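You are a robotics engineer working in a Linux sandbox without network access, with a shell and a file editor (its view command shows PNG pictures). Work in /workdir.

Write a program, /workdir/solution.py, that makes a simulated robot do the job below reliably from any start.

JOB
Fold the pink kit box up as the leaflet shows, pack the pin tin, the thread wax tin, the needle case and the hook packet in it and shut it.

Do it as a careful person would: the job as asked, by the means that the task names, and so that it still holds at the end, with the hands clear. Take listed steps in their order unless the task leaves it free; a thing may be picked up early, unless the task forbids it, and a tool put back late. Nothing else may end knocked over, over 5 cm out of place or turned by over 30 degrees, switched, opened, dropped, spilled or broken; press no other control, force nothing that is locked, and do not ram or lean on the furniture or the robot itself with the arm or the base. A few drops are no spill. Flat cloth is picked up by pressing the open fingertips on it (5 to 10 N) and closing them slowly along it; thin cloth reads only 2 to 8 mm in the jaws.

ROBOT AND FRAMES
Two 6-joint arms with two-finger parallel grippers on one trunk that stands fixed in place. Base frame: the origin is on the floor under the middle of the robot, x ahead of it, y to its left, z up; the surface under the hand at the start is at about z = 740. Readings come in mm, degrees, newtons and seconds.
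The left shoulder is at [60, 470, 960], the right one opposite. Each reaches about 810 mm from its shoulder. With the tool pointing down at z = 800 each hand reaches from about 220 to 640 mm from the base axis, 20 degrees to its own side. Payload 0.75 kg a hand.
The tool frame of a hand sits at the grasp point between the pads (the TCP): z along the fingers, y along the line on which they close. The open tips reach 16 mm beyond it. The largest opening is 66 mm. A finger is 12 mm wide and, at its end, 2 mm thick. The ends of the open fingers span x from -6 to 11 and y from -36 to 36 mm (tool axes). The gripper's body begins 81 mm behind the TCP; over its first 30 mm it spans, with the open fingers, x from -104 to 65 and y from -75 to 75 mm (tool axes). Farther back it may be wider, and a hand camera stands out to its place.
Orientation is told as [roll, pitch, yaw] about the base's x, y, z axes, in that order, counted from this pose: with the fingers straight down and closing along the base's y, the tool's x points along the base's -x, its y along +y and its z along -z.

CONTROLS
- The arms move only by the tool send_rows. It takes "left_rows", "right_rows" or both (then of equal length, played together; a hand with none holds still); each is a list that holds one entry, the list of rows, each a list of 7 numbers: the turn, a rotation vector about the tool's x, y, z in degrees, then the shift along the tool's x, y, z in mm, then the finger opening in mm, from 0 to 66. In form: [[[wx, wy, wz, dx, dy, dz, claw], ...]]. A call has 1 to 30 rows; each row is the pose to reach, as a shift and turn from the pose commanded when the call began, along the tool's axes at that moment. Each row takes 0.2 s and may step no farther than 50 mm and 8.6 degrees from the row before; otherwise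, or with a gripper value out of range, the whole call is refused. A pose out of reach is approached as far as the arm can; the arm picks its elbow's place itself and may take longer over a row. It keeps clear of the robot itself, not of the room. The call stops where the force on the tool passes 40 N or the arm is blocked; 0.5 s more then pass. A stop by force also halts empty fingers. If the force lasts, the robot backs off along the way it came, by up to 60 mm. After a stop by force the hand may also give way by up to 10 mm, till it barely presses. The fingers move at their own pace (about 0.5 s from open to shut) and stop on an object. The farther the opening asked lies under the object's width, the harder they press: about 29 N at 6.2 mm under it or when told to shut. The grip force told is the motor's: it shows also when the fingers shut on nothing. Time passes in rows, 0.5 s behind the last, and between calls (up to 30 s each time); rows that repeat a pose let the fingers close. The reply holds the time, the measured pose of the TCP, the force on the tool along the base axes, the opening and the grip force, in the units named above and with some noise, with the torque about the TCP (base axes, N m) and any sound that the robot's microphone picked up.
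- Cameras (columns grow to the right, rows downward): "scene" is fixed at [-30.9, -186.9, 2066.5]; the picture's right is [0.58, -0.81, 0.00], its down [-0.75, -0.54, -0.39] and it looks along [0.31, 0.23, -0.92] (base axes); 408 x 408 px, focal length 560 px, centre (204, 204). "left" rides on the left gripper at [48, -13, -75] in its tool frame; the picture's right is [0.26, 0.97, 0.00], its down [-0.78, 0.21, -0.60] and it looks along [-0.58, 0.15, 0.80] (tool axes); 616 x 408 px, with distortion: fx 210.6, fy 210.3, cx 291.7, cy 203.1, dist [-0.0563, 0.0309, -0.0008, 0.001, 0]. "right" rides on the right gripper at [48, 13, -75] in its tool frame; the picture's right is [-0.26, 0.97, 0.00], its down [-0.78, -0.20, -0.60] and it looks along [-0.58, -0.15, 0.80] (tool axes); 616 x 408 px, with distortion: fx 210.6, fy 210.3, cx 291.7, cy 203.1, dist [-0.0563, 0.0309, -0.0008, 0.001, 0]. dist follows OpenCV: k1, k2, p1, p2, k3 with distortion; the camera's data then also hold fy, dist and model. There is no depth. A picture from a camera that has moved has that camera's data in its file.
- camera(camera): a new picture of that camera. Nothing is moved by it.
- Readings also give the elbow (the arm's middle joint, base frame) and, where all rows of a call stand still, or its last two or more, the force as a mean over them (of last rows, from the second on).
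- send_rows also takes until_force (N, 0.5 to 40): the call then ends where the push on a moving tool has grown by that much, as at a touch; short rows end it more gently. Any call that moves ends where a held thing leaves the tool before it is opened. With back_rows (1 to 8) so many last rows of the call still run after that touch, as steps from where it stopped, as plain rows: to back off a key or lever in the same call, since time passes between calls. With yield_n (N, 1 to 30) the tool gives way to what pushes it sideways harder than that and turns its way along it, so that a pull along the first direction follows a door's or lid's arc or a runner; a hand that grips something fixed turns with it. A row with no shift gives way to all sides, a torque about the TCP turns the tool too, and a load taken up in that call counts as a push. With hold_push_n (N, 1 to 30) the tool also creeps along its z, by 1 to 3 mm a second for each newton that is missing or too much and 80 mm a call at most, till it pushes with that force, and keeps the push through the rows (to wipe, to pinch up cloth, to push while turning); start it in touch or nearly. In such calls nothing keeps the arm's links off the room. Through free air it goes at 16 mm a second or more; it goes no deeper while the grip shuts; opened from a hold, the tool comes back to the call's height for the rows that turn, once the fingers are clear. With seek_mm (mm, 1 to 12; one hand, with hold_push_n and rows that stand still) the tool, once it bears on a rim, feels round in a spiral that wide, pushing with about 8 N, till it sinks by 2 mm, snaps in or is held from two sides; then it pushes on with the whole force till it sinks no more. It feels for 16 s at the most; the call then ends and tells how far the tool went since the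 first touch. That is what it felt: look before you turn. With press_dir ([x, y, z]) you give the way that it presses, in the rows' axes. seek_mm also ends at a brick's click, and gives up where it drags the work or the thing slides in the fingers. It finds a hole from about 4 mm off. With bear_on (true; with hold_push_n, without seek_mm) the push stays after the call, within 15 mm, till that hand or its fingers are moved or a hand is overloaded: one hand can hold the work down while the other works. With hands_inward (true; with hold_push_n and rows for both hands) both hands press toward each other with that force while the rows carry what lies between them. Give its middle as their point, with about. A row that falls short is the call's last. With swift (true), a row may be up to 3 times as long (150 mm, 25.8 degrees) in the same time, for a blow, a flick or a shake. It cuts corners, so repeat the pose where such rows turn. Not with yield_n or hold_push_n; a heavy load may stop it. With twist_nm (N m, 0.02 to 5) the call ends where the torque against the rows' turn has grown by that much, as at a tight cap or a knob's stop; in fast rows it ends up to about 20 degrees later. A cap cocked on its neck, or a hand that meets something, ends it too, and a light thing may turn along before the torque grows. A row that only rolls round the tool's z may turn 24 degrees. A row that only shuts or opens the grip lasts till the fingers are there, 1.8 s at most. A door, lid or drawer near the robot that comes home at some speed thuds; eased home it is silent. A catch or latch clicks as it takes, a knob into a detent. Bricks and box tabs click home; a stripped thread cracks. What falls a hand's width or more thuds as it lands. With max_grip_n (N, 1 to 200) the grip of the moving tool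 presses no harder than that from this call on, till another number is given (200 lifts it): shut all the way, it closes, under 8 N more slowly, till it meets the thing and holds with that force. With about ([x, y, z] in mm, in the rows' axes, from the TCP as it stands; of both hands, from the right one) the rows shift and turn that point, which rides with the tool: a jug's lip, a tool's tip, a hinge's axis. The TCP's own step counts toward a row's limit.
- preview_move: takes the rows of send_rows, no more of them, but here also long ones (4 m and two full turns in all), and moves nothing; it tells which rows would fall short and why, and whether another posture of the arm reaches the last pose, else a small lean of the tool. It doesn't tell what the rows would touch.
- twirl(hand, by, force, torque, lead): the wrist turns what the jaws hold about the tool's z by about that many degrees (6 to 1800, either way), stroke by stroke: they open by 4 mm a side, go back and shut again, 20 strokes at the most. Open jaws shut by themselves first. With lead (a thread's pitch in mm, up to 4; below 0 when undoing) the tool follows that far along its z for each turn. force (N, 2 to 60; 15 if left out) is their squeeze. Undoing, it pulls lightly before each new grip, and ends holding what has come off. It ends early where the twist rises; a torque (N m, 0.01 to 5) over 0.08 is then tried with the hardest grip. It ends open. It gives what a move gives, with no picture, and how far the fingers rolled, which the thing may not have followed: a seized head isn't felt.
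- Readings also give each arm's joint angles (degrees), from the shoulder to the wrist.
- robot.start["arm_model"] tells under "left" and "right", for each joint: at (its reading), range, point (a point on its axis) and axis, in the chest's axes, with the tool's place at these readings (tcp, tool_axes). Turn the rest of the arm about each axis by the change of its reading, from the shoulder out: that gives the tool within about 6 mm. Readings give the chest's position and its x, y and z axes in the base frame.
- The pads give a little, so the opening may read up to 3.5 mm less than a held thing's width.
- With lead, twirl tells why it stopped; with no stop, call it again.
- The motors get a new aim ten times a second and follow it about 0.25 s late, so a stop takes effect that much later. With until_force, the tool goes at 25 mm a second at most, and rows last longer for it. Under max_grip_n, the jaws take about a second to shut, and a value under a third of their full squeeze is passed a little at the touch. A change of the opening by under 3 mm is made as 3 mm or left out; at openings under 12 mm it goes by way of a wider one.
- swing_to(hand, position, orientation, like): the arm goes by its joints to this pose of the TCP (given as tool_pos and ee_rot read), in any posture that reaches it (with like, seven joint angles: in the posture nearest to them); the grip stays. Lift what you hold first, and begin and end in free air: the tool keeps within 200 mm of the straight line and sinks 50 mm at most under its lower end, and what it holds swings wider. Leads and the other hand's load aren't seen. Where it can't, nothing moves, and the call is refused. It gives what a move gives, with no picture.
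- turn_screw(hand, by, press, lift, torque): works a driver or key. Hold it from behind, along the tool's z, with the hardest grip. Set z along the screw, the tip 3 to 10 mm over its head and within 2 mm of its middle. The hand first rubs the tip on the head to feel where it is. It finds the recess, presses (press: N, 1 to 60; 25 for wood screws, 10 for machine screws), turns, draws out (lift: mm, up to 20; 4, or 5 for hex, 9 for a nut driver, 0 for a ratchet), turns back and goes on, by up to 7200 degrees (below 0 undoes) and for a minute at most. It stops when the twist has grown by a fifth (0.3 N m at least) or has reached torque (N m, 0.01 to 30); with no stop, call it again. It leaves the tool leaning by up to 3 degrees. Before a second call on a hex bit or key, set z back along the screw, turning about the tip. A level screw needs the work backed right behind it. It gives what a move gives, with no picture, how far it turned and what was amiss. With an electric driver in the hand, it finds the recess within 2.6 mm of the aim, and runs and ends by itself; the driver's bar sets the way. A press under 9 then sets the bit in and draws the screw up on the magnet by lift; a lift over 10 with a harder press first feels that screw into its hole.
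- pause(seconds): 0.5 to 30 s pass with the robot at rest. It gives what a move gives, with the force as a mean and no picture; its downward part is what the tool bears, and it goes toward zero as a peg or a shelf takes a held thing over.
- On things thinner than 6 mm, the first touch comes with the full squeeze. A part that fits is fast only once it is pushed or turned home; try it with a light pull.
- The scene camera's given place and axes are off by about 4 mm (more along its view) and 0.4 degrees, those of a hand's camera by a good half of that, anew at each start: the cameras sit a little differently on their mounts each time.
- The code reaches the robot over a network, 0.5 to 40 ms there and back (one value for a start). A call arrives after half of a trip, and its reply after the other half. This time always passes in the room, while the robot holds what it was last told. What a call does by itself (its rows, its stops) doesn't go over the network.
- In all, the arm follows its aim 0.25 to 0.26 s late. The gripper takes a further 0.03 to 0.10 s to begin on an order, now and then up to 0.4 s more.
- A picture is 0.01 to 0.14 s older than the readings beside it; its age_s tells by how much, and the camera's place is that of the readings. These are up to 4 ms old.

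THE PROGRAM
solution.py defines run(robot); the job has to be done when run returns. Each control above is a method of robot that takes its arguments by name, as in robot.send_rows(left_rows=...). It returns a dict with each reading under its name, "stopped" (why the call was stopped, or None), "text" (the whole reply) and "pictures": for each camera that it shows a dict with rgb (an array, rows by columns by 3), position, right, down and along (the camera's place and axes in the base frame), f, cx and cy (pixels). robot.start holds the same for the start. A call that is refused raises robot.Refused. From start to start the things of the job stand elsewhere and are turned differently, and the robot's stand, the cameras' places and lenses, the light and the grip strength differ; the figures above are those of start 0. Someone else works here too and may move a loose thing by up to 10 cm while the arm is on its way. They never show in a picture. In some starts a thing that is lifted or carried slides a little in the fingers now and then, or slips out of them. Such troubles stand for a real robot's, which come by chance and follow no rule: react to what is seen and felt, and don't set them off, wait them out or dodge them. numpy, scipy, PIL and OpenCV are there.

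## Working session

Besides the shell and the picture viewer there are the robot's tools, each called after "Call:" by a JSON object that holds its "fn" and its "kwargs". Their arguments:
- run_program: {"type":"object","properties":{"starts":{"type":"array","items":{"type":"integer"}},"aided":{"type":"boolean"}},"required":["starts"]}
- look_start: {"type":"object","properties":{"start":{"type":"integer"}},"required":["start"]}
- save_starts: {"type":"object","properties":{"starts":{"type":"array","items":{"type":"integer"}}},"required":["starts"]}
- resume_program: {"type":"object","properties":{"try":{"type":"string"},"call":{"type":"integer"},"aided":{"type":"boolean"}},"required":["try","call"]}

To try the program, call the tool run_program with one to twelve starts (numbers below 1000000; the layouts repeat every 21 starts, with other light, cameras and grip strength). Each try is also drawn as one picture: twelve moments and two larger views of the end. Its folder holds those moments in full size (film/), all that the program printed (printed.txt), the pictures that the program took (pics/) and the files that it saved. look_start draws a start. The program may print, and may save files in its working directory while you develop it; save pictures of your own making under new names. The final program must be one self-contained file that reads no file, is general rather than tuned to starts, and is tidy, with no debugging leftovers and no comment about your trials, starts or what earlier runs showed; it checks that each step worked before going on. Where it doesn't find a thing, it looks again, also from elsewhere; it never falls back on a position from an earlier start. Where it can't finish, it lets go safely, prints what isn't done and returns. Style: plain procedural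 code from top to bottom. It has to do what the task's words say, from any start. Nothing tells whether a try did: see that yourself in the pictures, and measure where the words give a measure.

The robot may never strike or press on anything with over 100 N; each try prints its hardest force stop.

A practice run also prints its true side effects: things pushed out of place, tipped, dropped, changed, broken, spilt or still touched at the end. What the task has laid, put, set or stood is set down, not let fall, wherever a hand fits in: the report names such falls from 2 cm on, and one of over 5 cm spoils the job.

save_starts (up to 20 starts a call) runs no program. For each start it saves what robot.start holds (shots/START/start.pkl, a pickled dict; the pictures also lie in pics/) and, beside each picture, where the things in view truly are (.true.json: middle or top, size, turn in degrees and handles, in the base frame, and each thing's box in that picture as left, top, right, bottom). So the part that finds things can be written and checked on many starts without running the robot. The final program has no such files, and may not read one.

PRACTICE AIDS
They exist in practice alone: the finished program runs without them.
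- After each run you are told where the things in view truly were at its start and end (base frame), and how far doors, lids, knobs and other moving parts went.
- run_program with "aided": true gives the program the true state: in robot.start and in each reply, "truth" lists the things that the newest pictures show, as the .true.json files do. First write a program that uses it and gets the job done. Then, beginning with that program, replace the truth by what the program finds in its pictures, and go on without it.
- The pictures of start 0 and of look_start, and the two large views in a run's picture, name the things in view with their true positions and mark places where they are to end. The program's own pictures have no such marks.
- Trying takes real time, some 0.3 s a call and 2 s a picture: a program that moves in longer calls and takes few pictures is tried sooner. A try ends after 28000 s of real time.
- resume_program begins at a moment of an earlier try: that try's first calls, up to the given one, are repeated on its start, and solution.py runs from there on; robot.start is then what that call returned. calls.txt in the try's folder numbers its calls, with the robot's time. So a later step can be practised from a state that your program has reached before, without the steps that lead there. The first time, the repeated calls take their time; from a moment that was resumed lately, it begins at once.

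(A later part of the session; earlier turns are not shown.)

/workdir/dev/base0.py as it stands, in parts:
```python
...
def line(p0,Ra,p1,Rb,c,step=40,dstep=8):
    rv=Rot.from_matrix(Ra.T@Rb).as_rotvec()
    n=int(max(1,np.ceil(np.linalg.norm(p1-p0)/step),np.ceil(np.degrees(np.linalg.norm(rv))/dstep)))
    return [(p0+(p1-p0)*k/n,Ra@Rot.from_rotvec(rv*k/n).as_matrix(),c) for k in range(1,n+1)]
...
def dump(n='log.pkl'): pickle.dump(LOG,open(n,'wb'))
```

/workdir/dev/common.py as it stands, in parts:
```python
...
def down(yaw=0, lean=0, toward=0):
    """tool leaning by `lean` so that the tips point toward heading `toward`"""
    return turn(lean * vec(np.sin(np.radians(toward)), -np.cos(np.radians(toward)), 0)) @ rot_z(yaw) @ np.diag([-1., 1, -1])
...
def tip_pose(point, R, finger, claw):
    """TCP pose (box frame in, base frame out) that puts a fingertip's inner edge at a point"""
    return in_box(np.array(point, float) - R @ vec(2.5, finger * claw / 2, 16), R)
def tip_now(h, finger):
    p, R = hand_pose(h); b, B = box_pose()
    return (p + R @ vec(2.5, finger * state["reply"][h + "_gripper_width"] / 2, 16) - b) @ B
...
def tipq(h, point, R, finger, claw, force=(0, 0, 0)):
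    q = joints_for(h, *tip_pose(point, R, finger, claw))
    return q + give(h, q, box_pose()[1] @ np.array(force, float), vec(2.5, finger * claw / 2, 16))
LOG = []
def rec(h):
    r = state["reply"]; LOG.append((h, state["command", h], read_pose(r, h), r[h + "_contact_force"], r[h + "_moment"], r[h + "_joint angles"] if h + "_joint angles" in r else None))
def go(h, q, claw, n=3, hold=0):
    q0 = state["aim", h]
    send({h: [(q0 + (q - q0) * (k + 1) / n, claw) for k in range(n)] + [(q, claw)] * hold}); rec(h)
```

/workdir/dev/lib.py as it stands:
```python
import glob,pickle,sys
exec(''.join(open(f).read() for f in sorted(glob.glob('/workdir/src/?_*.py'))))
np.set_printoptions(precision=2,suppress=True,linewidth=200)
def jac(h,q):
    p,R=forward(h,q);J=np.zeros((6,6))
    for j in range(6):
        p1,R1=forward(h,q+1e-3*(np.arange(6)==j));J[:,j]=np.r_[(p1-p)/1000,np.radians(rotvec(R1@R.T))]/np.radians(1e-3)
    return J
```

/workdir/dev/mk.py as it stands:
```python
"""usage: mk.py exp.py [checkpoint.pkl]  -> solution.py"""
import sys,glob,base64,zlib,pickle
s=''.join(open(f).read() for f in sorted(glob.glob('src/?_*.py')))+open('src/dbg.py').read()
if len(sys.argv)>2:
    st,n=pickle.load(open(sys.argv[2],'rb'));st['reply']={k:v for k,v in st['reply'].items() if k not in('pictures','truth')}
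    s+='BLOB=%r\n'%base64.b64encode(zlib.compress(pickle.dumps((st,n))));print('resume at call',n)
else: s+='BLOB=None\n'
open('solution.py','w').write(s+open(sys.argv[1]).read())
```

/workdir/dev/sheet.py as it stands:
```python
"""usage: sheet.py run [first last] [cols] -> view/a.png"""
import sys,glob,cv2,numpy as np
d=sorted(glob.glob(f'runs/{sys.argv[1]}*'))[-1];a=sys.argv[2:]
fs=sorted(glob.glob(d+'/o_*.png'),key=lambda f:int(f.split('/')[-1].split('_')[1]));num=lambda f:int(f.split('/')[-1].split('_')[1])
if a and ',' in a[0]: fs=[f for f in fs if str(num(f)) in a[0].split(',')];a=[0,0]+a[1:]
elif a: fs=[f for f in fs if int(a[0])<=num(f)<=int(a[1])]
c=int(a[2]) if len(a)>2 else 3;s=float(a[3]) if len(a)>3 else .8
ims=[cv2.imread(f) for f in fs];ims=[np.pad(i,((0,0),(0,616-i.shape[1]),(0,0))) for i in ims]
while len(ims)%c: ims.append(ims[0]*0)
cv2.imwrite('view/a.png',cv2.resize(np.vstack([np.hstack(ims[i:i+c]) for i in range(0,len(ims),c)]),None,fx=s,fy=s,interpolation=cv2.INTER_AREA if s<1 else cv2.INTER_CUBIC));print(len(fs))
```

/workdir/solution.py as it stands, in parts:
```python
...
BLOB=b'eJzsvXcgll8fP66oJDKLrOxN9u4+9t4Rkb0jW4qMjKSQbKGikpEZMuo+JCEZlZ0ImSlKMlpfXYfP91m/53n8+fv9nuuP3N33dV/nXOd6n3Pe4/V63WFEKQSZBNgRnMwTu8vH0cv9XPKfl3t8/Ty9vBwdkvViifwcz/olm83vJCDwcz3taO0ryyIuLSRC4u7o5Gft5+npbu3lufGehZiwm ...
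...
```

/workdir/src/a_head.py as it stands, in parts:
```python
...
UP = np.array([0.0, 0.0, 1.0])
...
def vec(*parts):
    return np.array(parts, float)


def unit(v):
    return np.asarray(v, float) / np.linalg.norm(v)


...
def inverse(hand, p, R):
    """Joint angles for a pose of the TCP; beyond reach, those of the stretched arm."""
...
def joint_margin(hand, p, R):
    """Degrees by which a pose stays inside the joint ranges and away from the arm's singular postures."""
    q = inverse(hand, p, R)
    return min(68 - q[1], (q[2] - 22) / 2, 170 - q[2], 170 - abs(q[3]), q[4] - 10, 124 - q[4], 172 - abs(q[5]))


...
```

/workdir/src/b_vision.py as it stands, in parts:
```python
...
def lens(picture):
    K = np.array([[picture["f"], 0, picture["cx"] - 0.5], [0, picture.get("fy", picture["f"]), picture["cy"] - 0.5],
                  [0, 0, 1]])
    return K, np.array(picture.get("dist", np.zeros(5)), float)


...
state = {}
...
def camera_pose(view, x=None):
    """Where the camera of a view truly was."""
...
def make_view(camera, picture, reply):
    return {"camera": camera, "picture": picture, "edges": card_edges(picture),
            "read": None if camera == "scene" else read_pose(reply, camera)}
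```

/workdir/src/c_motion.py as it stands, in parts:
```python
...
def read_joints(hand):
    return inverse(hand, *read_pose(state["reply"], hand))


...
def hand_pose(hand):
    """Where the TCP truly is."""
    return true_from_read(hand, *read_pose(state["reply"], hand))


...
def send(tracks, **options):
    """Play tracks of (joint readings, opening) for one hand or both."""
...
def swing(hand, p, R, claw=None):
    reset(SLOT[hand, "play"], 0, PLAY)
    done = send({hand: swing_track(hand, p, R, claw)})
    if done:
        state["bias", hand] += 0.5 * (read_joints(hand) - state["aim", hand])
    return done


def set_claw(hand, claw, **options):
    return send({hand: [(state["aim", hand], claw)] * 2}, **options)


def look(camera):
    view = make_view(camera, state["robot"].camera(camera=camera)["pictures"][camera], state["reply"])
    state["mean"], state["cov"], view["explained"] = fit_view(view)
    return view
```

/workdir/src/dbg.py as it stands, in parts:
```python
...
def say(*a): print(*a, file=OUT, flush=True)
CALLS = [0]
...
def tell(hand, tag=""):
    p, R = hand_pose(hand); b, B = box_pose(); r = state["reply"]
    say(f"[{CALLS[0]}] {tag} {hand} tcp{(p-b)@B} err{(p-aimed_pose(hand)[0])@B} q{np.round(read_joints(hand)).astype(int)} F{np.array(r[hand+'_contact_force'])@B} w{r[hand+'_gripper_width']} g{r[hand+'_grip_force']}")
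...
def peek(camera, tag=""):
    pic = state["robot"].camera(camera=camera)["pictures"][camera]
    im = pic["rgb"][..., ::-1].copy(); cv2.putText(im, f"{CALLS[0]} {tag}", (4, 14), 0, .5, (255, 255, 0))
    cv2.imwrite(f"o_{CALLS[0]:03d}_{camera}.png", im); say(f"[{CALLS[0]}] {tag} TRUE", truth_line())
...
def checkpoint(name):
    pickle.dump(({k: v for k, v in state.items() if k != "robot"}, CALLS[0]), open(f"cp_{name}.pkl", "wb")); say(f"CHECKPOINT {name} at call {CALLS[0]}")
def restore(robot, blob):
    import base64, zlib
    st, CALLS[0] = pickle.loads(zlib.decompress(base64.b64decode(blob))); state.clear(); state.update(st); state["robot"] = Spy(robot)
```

Call:
{"fn": "resume_program", "kwargs": {"try": "008_start9", "call": 25, "aided": true}}

```text
start 9: the program ran to its end; ended at 75 s after 31 calls; force stops 0; side effects: kitbox is still touched; picture: runs/011_start9/film.png
truly, at the start (base frame, mm): pink kit box middle [448.0, -71.0, 741.0], turned 0.0 degrees; pin tin middle [528.0, 374.0, 757.0], turned -88.0 degrees; pink kit box inside top [448.0, -69.0, 743.0], turned 0.0 degrees; thread wax tin middle [532.0, 294.0, 757.0], turned -88.0 degrees; needle case middle [455.0, 331.0, 757.0], turned -84.0 degrees; hook packet middle [382.0, 328.0, 757.0], turned -93.0 degrees; notions board middle [460.0, 331.0, 744.0], turned -88.0 degrees; pink kit box left side middle [328.0, -71.0, 741.0], turned to 0.0 degrees (shut 90.0, open 0.0); pink kit box left back ear middle [328.0, 25.0, 741.0], turned to 0.0 degrees (shut 90.0, open 0.0); pink kit box lid flap middle [449.0, 201.0, 741.0], turned to 0.0 degrees (shut 90.0, open 0.0); pink kit box left lid wing middle [339.0, 119.0, 741.0], turned to 0.0 degrees (shut 90.0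, open 0.0); pink kit box left front ear middle [328.0, -168.0, 741.0], turned to -0.0 degrees (shut 90.0, open 0.0); pink kit box back wall middle [449.0, 25.0, 741.0], turned to -0.0 degrees (shut 90.0, open 0.0); pink kit box lid middle [449.0, 115.0, 741.0], turned to 0.0 degrees (shut 90.0, open 0.0); pink kit box front wall middle [448.0, -167.0, 741.0], turned to -0.0 degrees (shut 90.0, open 0.0); pink kit box wall top middle [448.0, -194.0, 741.0], turned to -0.0 degrees (shut 90.0, open 0.0)
truly, at the end (base frame, mm): pink kit box middle [456.0, -65.0, 741.0], turned 5.0 degrees; pin tin middle [528.0, 374.0, 757.0], turned -88.0 degrees; pink kit box inside top [456.0, -63.0, 743.0], turned 5.0 degrees; thread wax tin middle [532.0, 294.0, 757.0], turned -88.0 degrees; needle case middle [455.0, 331.0, 757.0], turned -84.0 degrees; hook packet middle [382.0, 328.0, 757.0], turned -93.0 degrees; pink kit box back wall middle [448.0, 31.0, 742.0], turned to 0.0 degrees (shut 90.0, open 0.0); pink kit box left back ear middle [328.0, 20.0, 742.0], turned to 0.0 degrees (shut 90.0, open 0.0); pink kit box left side middle [336.0, -75.0, 742.0], turned to 0.0 degrees (shut 90.0, open 0.0); pink kit box left front ear middle [345.0, -172.0, 742.0], turned to -0.0 degrees (shut 90.0, open 0.0); pink kit box front wall middle [465.0, -160.0, 742.0], turned to -0.0 degrees (shut 90.0, open 0.0); pink kit box wall top middle [467.0, -187.0, 742.0], turned to 0.0 degrees (shut 90.0, open 0.0); pink kit box left lid wing middle [330.0, 114.0, 742.0], turned to 0.0 degrees (shut 90.0, open 0.0); pink kit box lid middle [440.0, 121.0, 742.0], turned to -0.0 degrees (shut 90.0, open 0.0); pink kit box inner wall middle [470.0, -214.0, 742.0], turned to 0.0 degrees (shut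 90.0, open 0.0); pink kit box right back ear middle [568.0, 41.0, 742.0], turned to 0.0 degrees (shut 90.0, open 0.0)
truly, parts that move: pink kit box left side turns from 90 (shut) to 0 (open) degrees: 0 at the start, 0 to 11.4 on the way, 0 at the end; pink kit box left back ear turns from 90 (shut) to 0 (open) degrees: 0 at the start, 0 to 0 on the way, 0 at the end; pink kit box lid flap turns from 90 (shut) to 0 (open) degrees: 0 at the start, 0 to 0 on the way, 0 at the end; pink kit box left lid wing turns from 90 (shut) to 0 (open) degrees: 0 at the start, 0 to 0 on the way, 0 at the end; pink kit box left front ear turns from 90 (shut) to 0 (open) degrees: -0 at the start, -0 to -0 on the way, -0 at the end; pink kit box back wall turns from 90 (shut) to 0 (open) degrees: -0 at the start, -0 to -0 on the way, 0 at the end; pink kit box lid turns from 90 (shut) to 0 (open) degrees: 0 at the start, 0 to 0 on the way, -0 at the end; pink kit box front wall turns from 90 (shut) to 0 (open) degrees: -0 at the start, -0 to -0 on the way, -0 at the end
```

```bash
cd /workdir; cut -c1-220 runs/011_start9/dbg.txt; python3 dev/sheet.py 011 30 60 4 0.6
```

```text
[27]  left tcp[-57.5  60.3  22.8] err[0.1 0.7 1.5] q[56 46 83  4 22 -9] F[-2.4  3.   9.1] w0.0 g25.2
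[-54.9  55.8   7.5]
[28]  left tcp[-57.2  60.   22.4] err[ 6.5 -7.9 21.6] q[56 46 83  4 22 -9] F[ 0.2  0.7 21.5] w0.0 g24.4
[-54.5  55.4   7.1]
[29]  left tcp[-57.2  59.9  22.3] err[ 21.3 -17.   44.7] q[56 46 83  4 22 -9] F[ 3.6 -0.9 30.1] w0.0 g25.3
[-54.5  55.3   7. ]
[31] look right 677/789 EST [441.  -72.2  -0.5]   TRUE [449.0, -72.0, 741.0] 0.0 t0 
[33] look right 570/680 EST [440.7 -72.6  -0.5]   TRUE [449.0, -72.0, 741.0] 0.0 t0 
[34]  right tcp[-124.6  -37.2   23.8] err[-1.   2.4  4.3] q[ 61  33 104 -22  34 -12] F[ -9.2 -12.4  14.2] w66.1 g0.2
[-152.3  -40.1   -0.2]
[35]  right tcp[-117.6  -36.3   24. ] err[-6.7  4.9  2.5] q[ 60  34 104 -22  34 -14] F[-12.1  -8.5  10.4] w66.1 g0.3
[-145.3  -39.6   -0.1]
[36]  right tcp[-109.   -40.    25.3] err[-12.2   3.2  -2.9] q[ 59  34 103 -23  34 -14] F[-11.2  -2.1  -1.8] w66.1 g0.3
[-136.3  -43.2    0.9]
[37]  TRUE [454.0, -67.0, 741.0] 3.0 t0 ssi-=1
CHECKPOINT edge at call 37
[38] 5 right tcp[-108.4  -40.4   26.3] err[-12.6   1.7  -8.5] q[ 59  33 103 -23  34 -14] F[-8.  -2.6 -8.5] w66.1 g0.2
[-135.8  -43.7    1.9]
[39]  TRUE [455.0, -66.0, 741.0] 4.0 t0 ssi-=2
[40] 10 right tcp[-107.3  -41.2   28.3] err[-11.8   1.7  -9.3] q[ 59  33 103 -23  34 -15] F[-8.6 -1.1 -9.4] w66.1 g1.0
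[-134.8  -44.3    4. ]
[41]  TRUE [456.0, -66.0, 741.0] 4.0 t0 ssi-=4
[42] 15 right tcp[-106.4  -41.6   33.2] err[-11.2   2.   -7.3] q[ 59  33 103 -23  35 -15] F[-7.2  0.3 -8.9] w66.1 g0.2
[-133.7  -44.8    8.8]
[43]  TRUE [456.0, -65.0, 741.0] 5.0 t0 ssi-=10
[44] 20 right tcp[-105.8  -41.6   34.5] err[-11.3   2.8  -8.6] q[ 59  32 103 -22  35 -16] F[ -6.5   0.7 -10.2] w66.1 g0.5
[-133.2  -44.9   10.2]
[45]  TRUE [456.0, -65.0, 741.0] 5.0 t0 ssi-=11
[46] 30 right tcp[-95.2 -44.5  43.9] err[-2.6  1.2 -4. ] q[ 58  32 102 -23  36 -16] F[-0.2 -0.1 -7.8] w66.1 g0.0
[-122.4  -47.2   19.2]
[47]  TRUE [457.0, -65.0, 741.0] 5.0 t0 
[48] 45 right tcp[-90.3 -46.7  49.3] err[-1.7  0.3 -4.2] q[ 57  31 102 -21  37 -18] F[-1.5 -0.4 -6.4] w66.1 g0.1
[-117.7  -49.9   25. ]
[49]  TRUE [457.0, -65.0, 741.0] 5.0 t0 
[50] 60 right tcp[-81.  -40.8  66.4] err[-2.5  0.4 -3.8] q[ 56  30 100 -20  39 -20] F[-1.2 -1.2 -6.8] w66.1 g0.1
[-108.2  -43.7   41.8]
[51]  TRUE [457.0, -65.0, 741.0] 5.0 t0 
[52] 75 right tcp[-73.1 -37.5  72.4] err[-1.3  2.7 -0.6] q[ 56  30  98 -20  40 -21] F[-7.3 -8.8  1. ] w66.1 g0.0
[-100.3  -40.    47.7]
[53]  TRUE [456.0, -65.0, 741.0] 5.0 t0 
[54] 90 right tcp[-67.1 -36.2  71.1] err[-2.1  2.5 -1.1] q[ 55  31  96 -18  41 -24] F[ -7.5 -10.    2.5] w66.1 g0.0
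[-94.7 -39.1  47. ]
[55]  TRUE [456.0, -65.0, 741.0] 5.0 t0 
[56]  TRUE [456.0, -65.0, 741.0] 5.0 t0 
13
```

View /workdir/view/a.png

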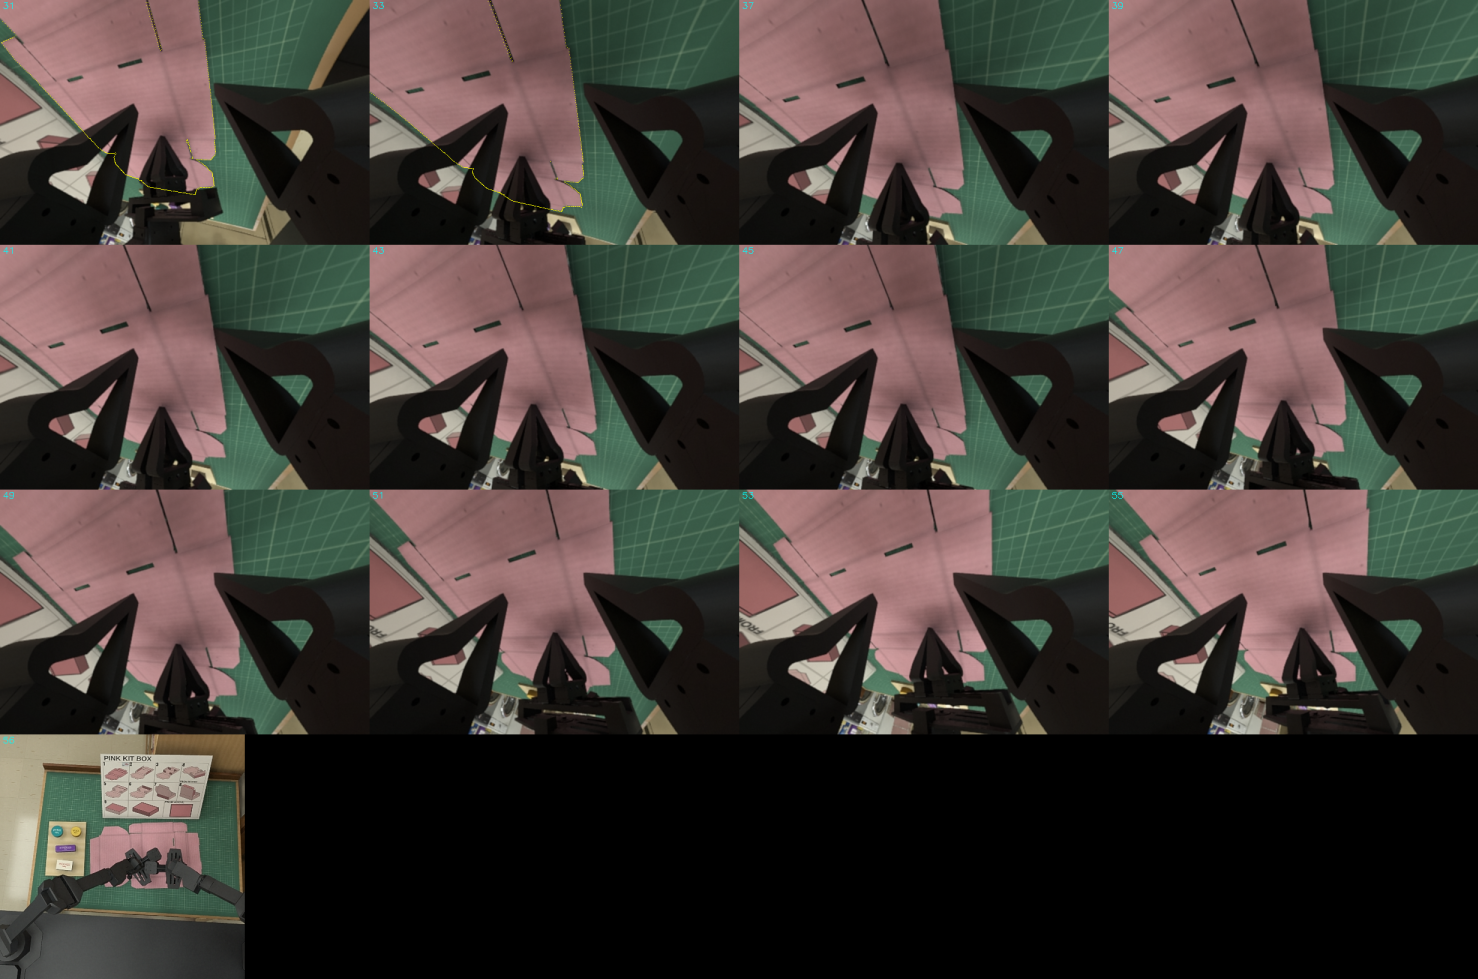

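```bash
cd /workdir; cat > dev/stiff.py <<'E'
exec(open('/workdir/dev/lib.py').read())
for f in sys.argv[1:]:
  for h,cmd,rd,F,M,ja in pickle.load(open(f,'rb')):
    qc,q=inverse(h,*cmd),inverse(h,*rd);tau=jac(h,q).T@np.r_[F,M]
    print(h[0],qc-q,-tau,(-tau/np.radians(qc-q)).round(0))
E
python3 dev/stiff.py runs/011_start9/log.pkl
cat dev/common.py > dev/e.py; cat >> dev/e.py <<'E'
def run(robot):
    restore(robot, BLOB)
    RL = down(-55, 35, -55); RR = down(90, 4, 0); H = (10, 10)
    swing(h := "left", *tip_pose((*H, 60), RL, 0, 66), 66)
    go(h, tipq(h, (*H, 10), RL, 0, 66), 66, 5); tell(h); say(tip_now(h, 0))
    go(h, tipq(h, (*H, 6), RL, 0, 66, (0, 0, -6)), 66, 4, 2); tell(h); say(tip_now(h, 0))
    go(h, tipq(h, (*H, 6), RL, 0, 66, (0, 0, -16)), 66, 4, 2); tell(h); say(tip_now(h, 0))
    h = "right"; f = 1 if RR[0, 1] < 0 else -1; Y = -15
    swing(h, *tip_pose((-152, Y, 50), RR, f, 30), 30); look(h)
    go(h, tipq(h, (-152, Y, 6), RR, f, 30), 30, 5); look(h)
    go(h, tipq(h, (-150, Y, -1), RR, f, 30, (0, 0, -3)), 30, 3, 2); tell(h); say(tip_now(h, f))
    go(h, tipq(h, (-144, Y, -1), RR, f, 30, (4, 0, -4)), 30, 3, 2); tell(h); say(tip_now(h, f))
    checkpoint("edge")
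    q0, l0 = state["aim", h], state["aim", "left"]
    q1, l1 = tipq(h, (-144, Y, -1), RR, f, 30, (16, 0, -5)), tipq("left", (*H, 6), RL, 0, 66, (-8, 0, -18))
    send({h: [(q0 + (q1 - q0) * k / 3, 30) for k in (1, 2, 3, 3)], "left": [(l0 + (l1 - l0) * k / 3, 66) for k in (1, 2, 3, 3)]}); rec(h); rec("left")
    tell(h); tell("left"); say(tip_now(h, f)); peek(h)
    for group in ((3, 8, 14, 21, 28, 35, 42), (50, 60), (75, 90)):
        T = []
        for a in group:
            c, s = np.cos(np.radians(a)), np.sin(np.radians(a)); t = min(a / 5, 4)
            T.append((tipq(h, (-96.4 - 48 * c, Y, 48 * s - 1), RR, f, 30, (16 * c + t * s, 0, -16 * s * (a < 55) + t * c)), 30))
        send({h: T}); rec(h); tell(h, str(a)); say(tip_now(h, f)); peek(h)
    peek("scene")
    pickle.dump(LOG, open("log.pkl", "wb"))
E
python3 dev/mk.py dev/e.py runs/008_start9/cp_cal.pkl
```

```text
l [ 0.08  0.73  0.34  1.2  -0.86 -0.6 ] [-0.22  4.1   1.13  0.01 -0.26  0.04] [-157.  323.  189.    1.   18.   -4.]
l [ 0.08  2.4   0.79  1.25  0.22 -0.8 ] [ 0.37 12.02  6.41 -0.17  1.51 -0.11] [274. 288. 468.  -8. 388.   8.]
l [ 0.72  4.17  1.63  1.49  1.16 -0.53] [ 1.36 18.43 11.14  0.18  3.64  0.13] [109. 253. 391.   7. 180. -14.]
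r [-0.27  0.93  0.4  -0.25 -0.24  0.16] [-0.03  2.1   1.61  0.08  0.16 -0.07] [  7. 130. 233. -19. -37. -25.]
r [-0.27  1.42 -0.27 -0.51 -0.81  0.66] [-0.37  2.88 -3.5  -0.52 -2.86  0.07] [ 77. 116. 733.  58. 202.   6.]
r [-0.93  1.26 -0.34 -1.05 -0.23  0.88] [-2.5   1.88 -3.25 -0.91 -2.01  0.1 ] [155.  86. 540.  50. 508.   6.]
r [-1.29 -0.96 -0.7  -1.63 -0.87  0.63] [-3.49 -2.84 -4.06 -1.38 -1.38 -0.05] [156. 169. 334.  49.  91.  -4.]
r [-1.12 -1.65 -0.79 -1.17  0.1   0.66] [-2.47 -4.96 -4.49 -1.   -0.78  0.09] [ 126.  172.  325.   49. -443.    8.]
r [-1.04 -1.79 -0.73 -1.25  0.28  0.5 ] [-3.1  -5.2  -4.34 -1.15 -0.55  0.1 ] [ 171.  167.  340.   53. -114.   11.]
r [-1.05 -1.53 -0.72 -1.13  0.12  0.34] [-2.85 -4.47 -3.33 -1.1  -0.16 -0.02] [156. 167. 264.  55. -76.  -4.]
r [-1.06 -1.73 -0.68 -1.16  0.39  0.5 ] [-2.76 -5.02 -3.45 -1.03 -0.15  0.05] [150. 166. 292.  51. -22.   6.]
r [-0.22 -1.33 -0.45 -0.24  0.52 -0.4 ] [-0.08 -3.38 -1.81 -0.36  0.07 -0.06] [ 19. 145. 228.  86.   8.   9.]
r [-0.04 -1.28 -0.57 -0.3   0.65  0.21] [-0.56 -2.86 -1.8  -0.29  0.01  0.05] [809. 128. 181.  57.   1.  13.]
r [-0.18 -1.31 -0.4  -0.28  0.16  0.33] [-0.19 -3.18 -2.19 -0.27 -0.18  0.02] [ 58. 139. 314.  56. -67.   4.]
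r [-0.33  0.72 -0.24  0.15  0.3  -0.5 ] [-0.21 -0.83 -3.64 -0.36 -1.72  0.04] [  37.  -66.  857. -133. -329.   -4.]
r [-0.25  0.71 -0.23 -0.4   0.2   0.6 ] [ 0.06 -0.16 -3.49 -0.16 -1.82  0.1 ] [ -14.  -13.  874.   23. -531.   10.]
resume at call 25
```

Call:
{"fn": "resume_program", "kwargs": {"try": "008_start9", "call": 25, "aided": true}}

```text
start 9: the program ran to its end; ended at 70 s after 19 calls; force stops 1, the hardest at 40 N; side effects: none; picture: runs/012_start9/film.png
truly, at the start (base frame, mm): pink kit box middle [448.0, -71.0, 741.0], turned 0.0 degrees; pin tin middle [528.0, 374.0, 757.0], turned -88.0 degrees; pink kit box inside top [448.0, -69.0, 743.0], turned 0.0 degrees; thread wax tin middle [532.0, 294.0, 757.0], turned -88.0 degrees; needle case middle [455.0, 331.0, 757.0], turned -84.0 degrees; hook packet middle [382.0, 328.0, 757.0], turned -93.0 degrees; notions board middle [460.0, 331.0, 744.0], turned -88.0 degrees; pink kit box left side middle [328.0, -71.0, 741.0], turned to 0.0 degrees (shut 90.0, open 0.0); pink kit box left back ear middle [328.0, 25.0, 741.0], turned to 0.0 degrees (shut 90.0, open 0.0); pink kit box lid flap middle [449.0, 201.0, 741.0], turned to 0.0 degrees (shut 90.0, open 0.0); pink kit box left lid wing middle [339.0, 119.0, 741.0], turned to 0.0 degrees (shut 90.0, open 0.0); pink kit box left front ear middle [328.0, -168.0, 741.0], turned to -0.0 degrees (shut 90.0, open 0.0); pink kit box back wall middle [449.0, 25.0, 741.0], turned to -0.0 degrees (shut 90.0, open 0.0); pink kit box lid middle [449.0, 115.0, 741.0], turned to 0.0 degrees (shut 90.0, open 0.0); pink kit box front wall middle [448.0, -167.0, 741.0], turned to -0.0 degrees (shut 90.0, open 0.0); pink kit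 box wall top middle [448.0, -194.0, 741.0], turned to -0.0 degrees (shut 90.0, open 0.0)
truly, at the end (base frame, mm): pink kit box middle [454.0, -70.0, 742.0], turned 1.0 degrees; pin tin middle [528.0, 374.0, 757.0], turned -88.0 degrees; pink kit box inside top [454.0, -69.0, 743.0], turned 1.0 degrees; thread wax tin middle [532.0, 294.0, 757.0], turned -88.0 degrees; needle case middle [455.0, 331.0, 757.0], turned -84.0 degrees; hook packet middle [382.0, 328.0, 757.0], turned -93.0 degrees; pink kit box left side middle [333.0, -72.0, 742.0], turned to 0.0 degrees (shut 90.0, open 0.0); pink kit box back wall middle [453.0, 25.0, 742.0], turned to 0.0 degrees (shut 90.0, open 0.0); pink kit box left front ear middle [335.0, -169.0, 742.0], turned to 0.0 degrees (shut 90.0, open 0.0); pink kit box front wall middle [455.0, -166.0, 742.0], turned to 0.0 degrees (shut 90.0, open 0.0); pink kit box right side middle [574.0, -69.0, 742.0], turned to 0.0 degrees (shut 90.0, open 0.0); pink kit box left back ear middle [332.0, 23.0, 742.0], turned to 0.0 degrees (shut 90.0, open 0.0); pink kit box right back ear middle [573.0, 26.0, 742.0], turned to 0.0 degrees (shut 90.0, open 0.0); pink kit box wall top middle [455.0, -193.0, 742.0], turned to 0.0 degrees (shut 90.0, open 0.0); pink kit box inner wall middle [456.0, -220.0, 742.0], turned to 0.0 degrees (shut 90.0, open 0.0); pink kit box right front ear middle [576.0, -166.0, 742.0], turned to 0.0 degrees (shut 90.0, open 0.0)
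truly, parts that move: pink kit box left side turns from 90 (shut) to 0 (open) degrees: 0 at the start, 0 to 0 on the way, 0 at the end; pink kit box left back ear turns from 90 (shut) to 0 (open) degrees: 0 at the start, 0 to 0 on the way, 0 at the end; pink kit box lid flap turns from 90 (shut) to 0 (open) degrees: 0 at the start, 0 to 0 on the way, 0 at the end; pink kit box left lid wing turns from 90 (shut) to 0 (open) degrees: 0 at the start, 0 to 0 on the way, 0 at the end; pink kit box left front ear turns from 90 (shut) to 0 (open) degrees: -0 at the start, -0 to -0 on the way, 0 at the end; pink kit box back wall turns from 90 (shut) to 0 (open) degrees: -0 at the start, -0 to -0 on the way, 0 at the end; pink kit box lid turns from 90 (shut) to 0 (open) degrees: 0 at the start, 0 to 0 on the way, -0 at the end; pink kit box front wall turns from 90 (shut) to 0 (open) degrees: -0 at the start, -0 to -0 on the way, 0 at the end
```

```bash
cd /workdir; cut -c1-220 runs/012_start9/dbg.txt; python3 dev/sheet.py 012 30 60 4 0.6
```

```text
[27]  left tcp[ 7.8 17.  23.1] err[ 1.8  1.2 -1.5] q[54 57 64  0 24 -3] F[-4.8  7.8  6. ] w66.1 g0.0
[11.9 11.3  8.5]
[28]  left tcp[ 7.6 17.  22.6] err[ 6.7 -5.4 19. ] q[54 57 64  1 24 -3] F[-4.7  6.1 15.1] w65.8 g0.1
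[11.7 11.2  8. ]
[29]  left tcp[ 7.6 17.  22.5] err[ 15.8 -17.1  46.4] q[54 57 64  0 24 -2] F[ 7.3 -7.9 23.2] w65.8 g0.1
[11.7 11.3  7.9]
[31] look right 535/656 EST [439.6 -72.9  -0.6]   TRUE [448.0, -71.0, 741.0] 0.0 t0 
[33] look right 528/574 EST [439.7 -72.9  -0.6]   TRUE [448.0, -71.0, 741.0] 0.0 t0 
  [34] stopped in row 5 (right hand): the force on the tool passed its limit at 40 N (the readings are from after the stop) (hand on the other arm); the commanded pose is now the measured one
[34]  right tcp[-137.    -6.2   31.7] err[ 0. -0. -0.] q[ 60  36  95  -5  42 -24] F[-3.3 -6.   1.9] w30.0 g0.0
[-150.7   -7.7   14.5]
[35]  right tcp[-126.9  -12.4   19.3] err[-2.9  4.7  6.4] q[ 59  38  94  -6  42 -27] F[-9.9 -7.7 13.8] w30.8 g3.1
[-141.   -14.8    2.1]
CHECKPOINT edge at call 35
  [36] stopped in row 4 (left hand): the arm was blocked (hand on something outside); the commanded pose is now the measured one
[36]  right tcp[-112.3  -16.4   20.9] err[0. 0. 0.] q[ 58  38  94  -7  41 -28] F[ 1.5 -0.1 -1. ] w30.0 g0.1
[36]  left tcp[ 6.6 16.5 23.1] err[ 0. -0. -0.] q[54 56 64  1 24 -2] F[-2.1  3.   1.7] w65.8 g0.1
[-125.5  -18.9    3.3]
[37]  TRUE [454.0, -70.0, 741.0] 1.0 t0 
  [38] right hand out of reach, approached as far as the arm can: row 4 (row 4: the arm would meet the other arm; short by 3.0 mm and 0.0 degrees)
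[38] 42 right tcp[-99.1 -24.9  29.4] err[ -7.2   1.5 -15.4] q[ 56  37  93  -8  43 -29] F[ 2.2  2.1 -7.7] w30.0 g0.1
[-112.3  -27.6   11.8]
[39]  TRUE [454.0, -70.0, 742.0] 1.0 t0 
  [40] right hand out of reach, approached as far as the arm can: row 2 (row 2: the arm would meet the other arm; short by 35.0 mm and 3.0 degrees)
[40] 60 right tcp[-97.3 -26.4  31.4] err[-15.3  -7.3 -34.5] q[ 56  37  93  -7  44 -30] F[-4.3 -5.2 -3.6] w30.0 g0.1
[-110.5  -29.2   14. ]
[41]  TRUE [454.0, -70.0, 742.0] 1.0 t0 
  [42] right hand out of reach, approached as far as the arm can: row 2 (row 2: the arm would meet the other arm; short by 4.0 mm and 1.0 degrees)
[42] 90 right tcp[-92.2 -23.3  28.8] err[-18.1  -7.8 -37.2] q[ 55  39  90  -6  46 -31] F[ -9.2 -11.5   3.3] w29.7 g0.0
[-105.8  -26.2   11.8]
[43]  TRUE [454.0, -70.0, 742.0] 1.0 t0 
[44]  TRUE [454.0, -70.0, 742.0] 1.0 t0 
7
```

```bash
cd /workdir; cat dev/common.py > dev/e.py; cat >> dev/e.py <<'E'
def run(robot):
    restore(robot, BLOB); D = []
    o, C = state["mount", "right"]
    # right camera looks toward +y and slightly +x
    al = unit(vec(0.45, 1, -0.15)); rt = unit(np.cross(al, UP)); Cw = np.stack([rt, np.cross(al, rt), al], 1)
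    R = Cw @ C.T; eye = vec(330, -130, 960); p = eye - R @ o
    say(inverse("right", p, R), joint_margin("right", p, R))
    swing("right", p, R, 66)
    for claw in (66, 0):
        for yaw in (-200, -155, -110, -65, -20, 25, 70):
            swing("left", vec(410, 70, 870), down(yaw), claw); set_claw("left", claw)
            pic = state["robot"].camera(camera="right")["pictures"]["right"]
            v = make_view("right", pic, state["reply"]); D.append((claw, yaw, pic, camera_pose(v), hand_pose("left"), read_joints("left")))
            cv2.imwrite(f"o_{CALLS[0]:03d}_right.png", pic["rgb"][..., ::-1])
    pickle.dump(D, open("shape.pkl", "wb"))
E
python3 dev/mk.py dev/e.py runs/008_start9/cp_cal.pkl
```

```text
resume at call 25
```

Call:
{"fn": "resume_program", "kwargs": {"try": "008_start9", "call": 25, "aided": false}}

```text
start 9: the program ran to its end; ended at 108 s after 44 calls; force stops 0; side effects: none; picture: runs/013_start9/film.png
truly, at the start (base frame, mm): pink kit box middle [448.0, -71.0, 741.0], turned 0.0 degrees; pin tin middle [528.0, 374.0, 757.0], turned -88.0 degrees; pink kit box inside top [448.0, -69.0, 743.0], turned 0.0 degrees; thread wax tin middle [532.0, 294.0, 757.0], turned -88.0 degrees; needle case middle [455.0, 331.0, 757.0], turned -84.0 degrees; hook packet middle [382.0, 328.0, 757.0], turned -93.0 degrees; notions board middle [460.0, 331.0, 744.0], turned -88.0 degrees; pink kit box left side middle [328.0, -71.0, 741.0], turned to 0.0 degrees (shut 90.0, open 0.0); pink kit box left back ear middle [328.0, 25.0, 741.0], turned to 0.0 degrees (shut 90.0, open 0.0); pink kit box lid flap middle [449.0, 201.0, 741.0], turned to 0.0 degrees (shut 90.0, open 0.0); pink kit box left lid wing middle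 [339.0, 119.0, 741.0], turned to 0.0 degrees (shut 90.0, open 0.0); pink kit box left front ear middle [328.0, -168.0, 741.0], turned to -0.0 degrees (shut 90.0, open 0.0); pink kit box back wall middle [449.0, 25.0, 741.0], turned to -0.0 degrees (shut 90.0, open 0.0); pink kit box lid middle [449.0, 115.0, 741.0], turned to 0.0 degrees (shut 90.0, open 0.0); pink kit box front wall middle [448.0, -167.0, 741.0], turned to -0.0 degrees (shut 90.0, open 0.0); pink kit box wall top middle [448.0, -194.0, 741.0], turned to -0.0 degrees (shut 90.0, open 0.0)
truly, at the end (base frame, mm): pink kit box middle [448.0, -71.0, 741.0], turned 0.0 degrees; pin tin middle [528.0, 374.0, 757.0], turned -88.0 degrees; pink kit box inside top [448.0, -69.0, 743.0], turned 0.0 degrees; thread wax tin middle [532.0, 294.0, 757.0], turned -88.0 degrees; needle case middle [455.0, 331.0, 757.0], turned -84.0 degrees; hook packet middle [382.0, 328.0, 757.0], turned -93.0 degrees; pink kit box lid middle [449.0, 115.0, 741.0], turned to 0.0 degrees (shut 90.0, open 0.0); pink kit box back wall middle [449.0, 25.0, 741.0], turned to -0.0 degrees (shut 90.0, open 0.0); pink kit box left lid wing middle [339.0, 119.0, 741.0], turned to 0.0 degrees (shut 90.0, open 0.0); pink kit box left back ear middle [328.0, 25.0, 741.0], turned to 0.0 degrees (shut 90.0, open 0.0); pink kit box lid flap middle [449.0, 201.0, 741.0], turned to 0.0 degrees (shut 90.0, open 0.0); pink kit box right lid wing middle [559.0, 118.0, 741.0], turned to 0.0 degrees (shut 90.0, open 0.0); pink kit box right back ear middle [569.0, 24.0, 741.0], turned to 0.0 degrees (shut 90.0, open 0.0); pink kit box left side middle [328.0, -71.0, 741.0], turned to 0.0 degrees (shut 90.0, open 0.0); pink kit box right side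 middle [569.0, -71.0, 741.0], turned to 0.0 degrees (shut 90.0, open 0.0); pink kit box left front ear middle [328.0, -168.0, 741.0], turned to -0.0 degrees (shut 90.0, open 0.0)
truly, parts that move: pink kit box left side turns from 90 (shut) to 0 (open) degrees: 0 at the start, 0 to 0 on the way, 0 at the end; pink kit box left back ear turns from 90 (shut) to 0 (open) degrees: 0 at the start, 0 to 0 on the way, 0 at the end; pink kit box lid flap turns from 90 (shut) to 0 (open) degrees: 0 at the start, 0 to 0 on the way, 0 at the end; pink kit box left lid wing turns from 90 (shut) to 0 (open) degrees: 0 at the start, 0 to 0 on the way, 0 at the end; pink kit box left front ear turns from 90 (shut) to 0 (open) degrees: -0 at the start, -0 to -0 on the way, -0 at the end; pink kit box back wall turns from 90 (shut) to 0 (open) degrees: -0 at the start, -0 to -0 on the way, -0 at the end; pink kit box lid turns from 90 (shut) to 0 (open) degrees: 0 at the start, 0 to 0 on the way, 0 at the end; pink kit box front wall turns from 90 (shut) to 0 (open) degrees: -0 at the start, -0 to -0 on the way, -0 at the end
```

```bash
cd /workdir; cut -c1-220 runs/013_start9/dbg.txt; python3 dev/sheet.py 013 0 100 4 0.6
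```

```text
[ 48.3  43.1 116.7 164.5  99.4  -8.8] 5.455094394997644
14
```

View /workdir/view/a.png

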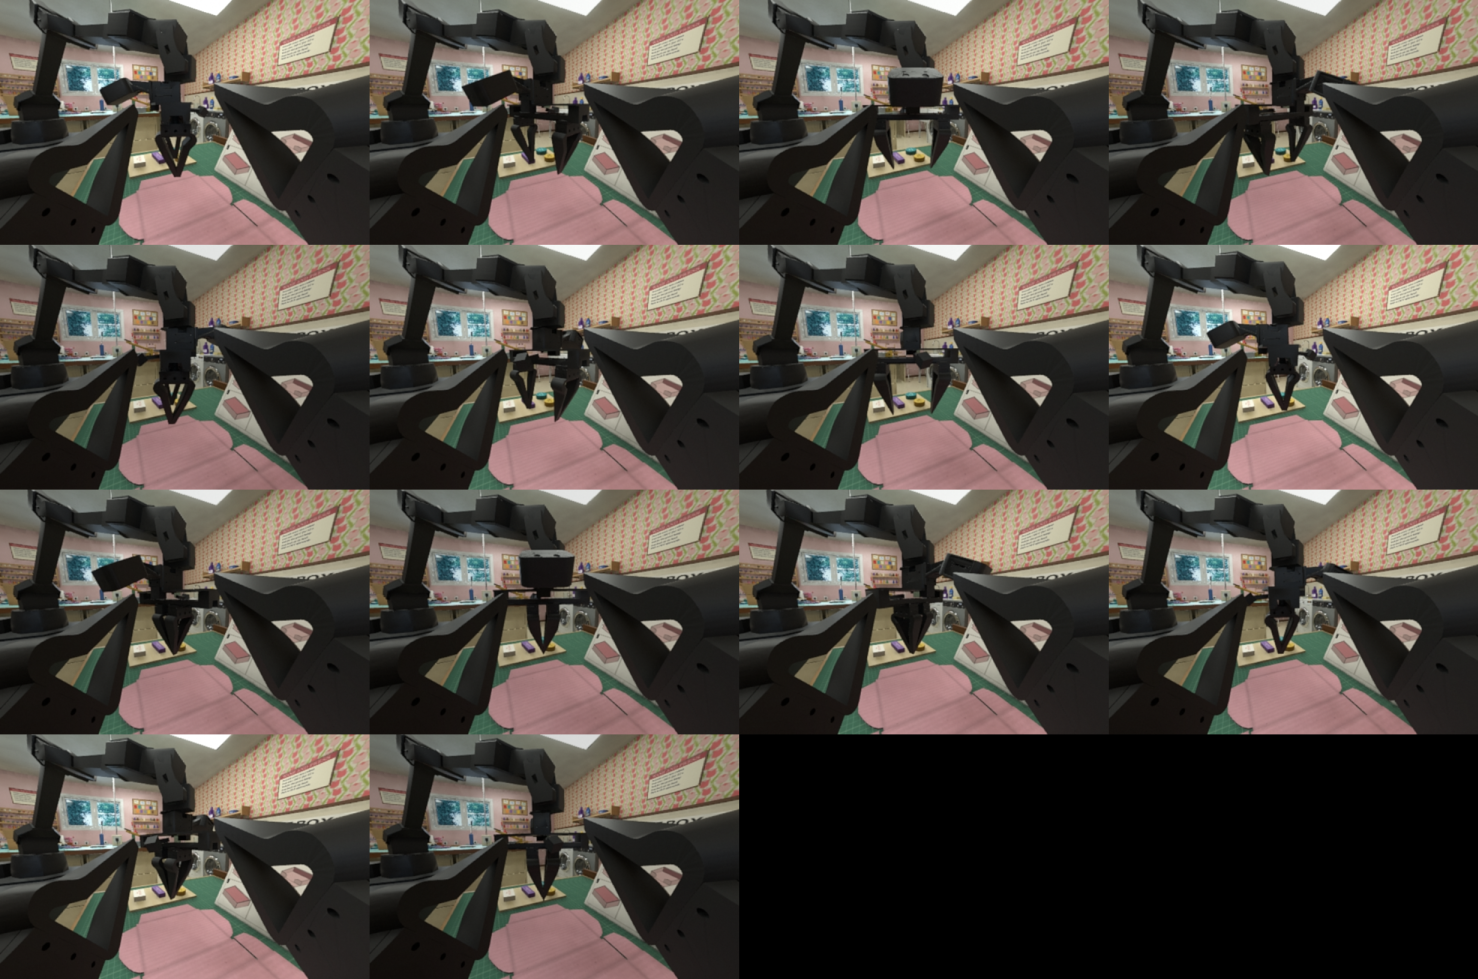

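```bash
cd /workdir; cat > dev/shape.py <<'E'
exec(open('/workdir/dev/lib.py').read())
D=pickle.load(open('runs/013_start9/shape.pkl','rb'))
def rect(k,ax,S=2.6,span=(-130,130,-230,30),off=0):
    claw,yaw,pic,(o,C),(p,R),q=D[k]
    u,z=np.meshgrid(np.arange(span[0],span[1],1/S),np.arange(span[2],span[3],1/S))
    X=np.zeros(u.shape+(3,));X[...,ax]=u;X[...,1-ax]=off;X[...,2]=z
    Y=((X.reshape(-1,3)@R.T+p)-o)@C
    uv=cv2.projectPoints(Y,np.zeros(3),np.zeros(3),*lens(pic))[0].reshape(u.shape+(2,)).astype(np.float32)
    im=cv2.remap(pic['rgb'][...,::-1].copy(),uv[...,0],uv[...,1],cv2.INTER_CUBIC)
    im=(255*(im/255.)**.55).astype(np.uint8)
    for g in range(-240,141,20):
        x=int((g-span[0])*S);y=int((g-span[2])*S)
        cv2.line(im,(x,0),(x,9999),(0,200,255) if g==0 else (0,120,120),1);cv2.line(im,(0,y),(9999,y),(0,200,255) if g==0 else (0,120,120),1)
        cv2.putText(im,str(g),(x+2,12),0,.35,(0,255,255));cv2.putText(im,str(g),(2,y-2),0,.35,(0,255,255))
    print(k,claw,yaw,(o-p)@R);return im
cv2.imwrite('view/a.png',np.vstack([np.hstack([rect(7,0),rect(4,0,off=0)]),np.hstack([rect(6,1),rect(13,1)])]))
E
python3 dev/shape.py
```

```text
7 0 -200 [ -9.86 211.44 -89.13]
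4 66 -20 [  11.28 -211.64  -94.97]
6 66 70 [211.53  10.2  -93.7 ]
13 0 70 [211.31  10.14 -85.91]
```

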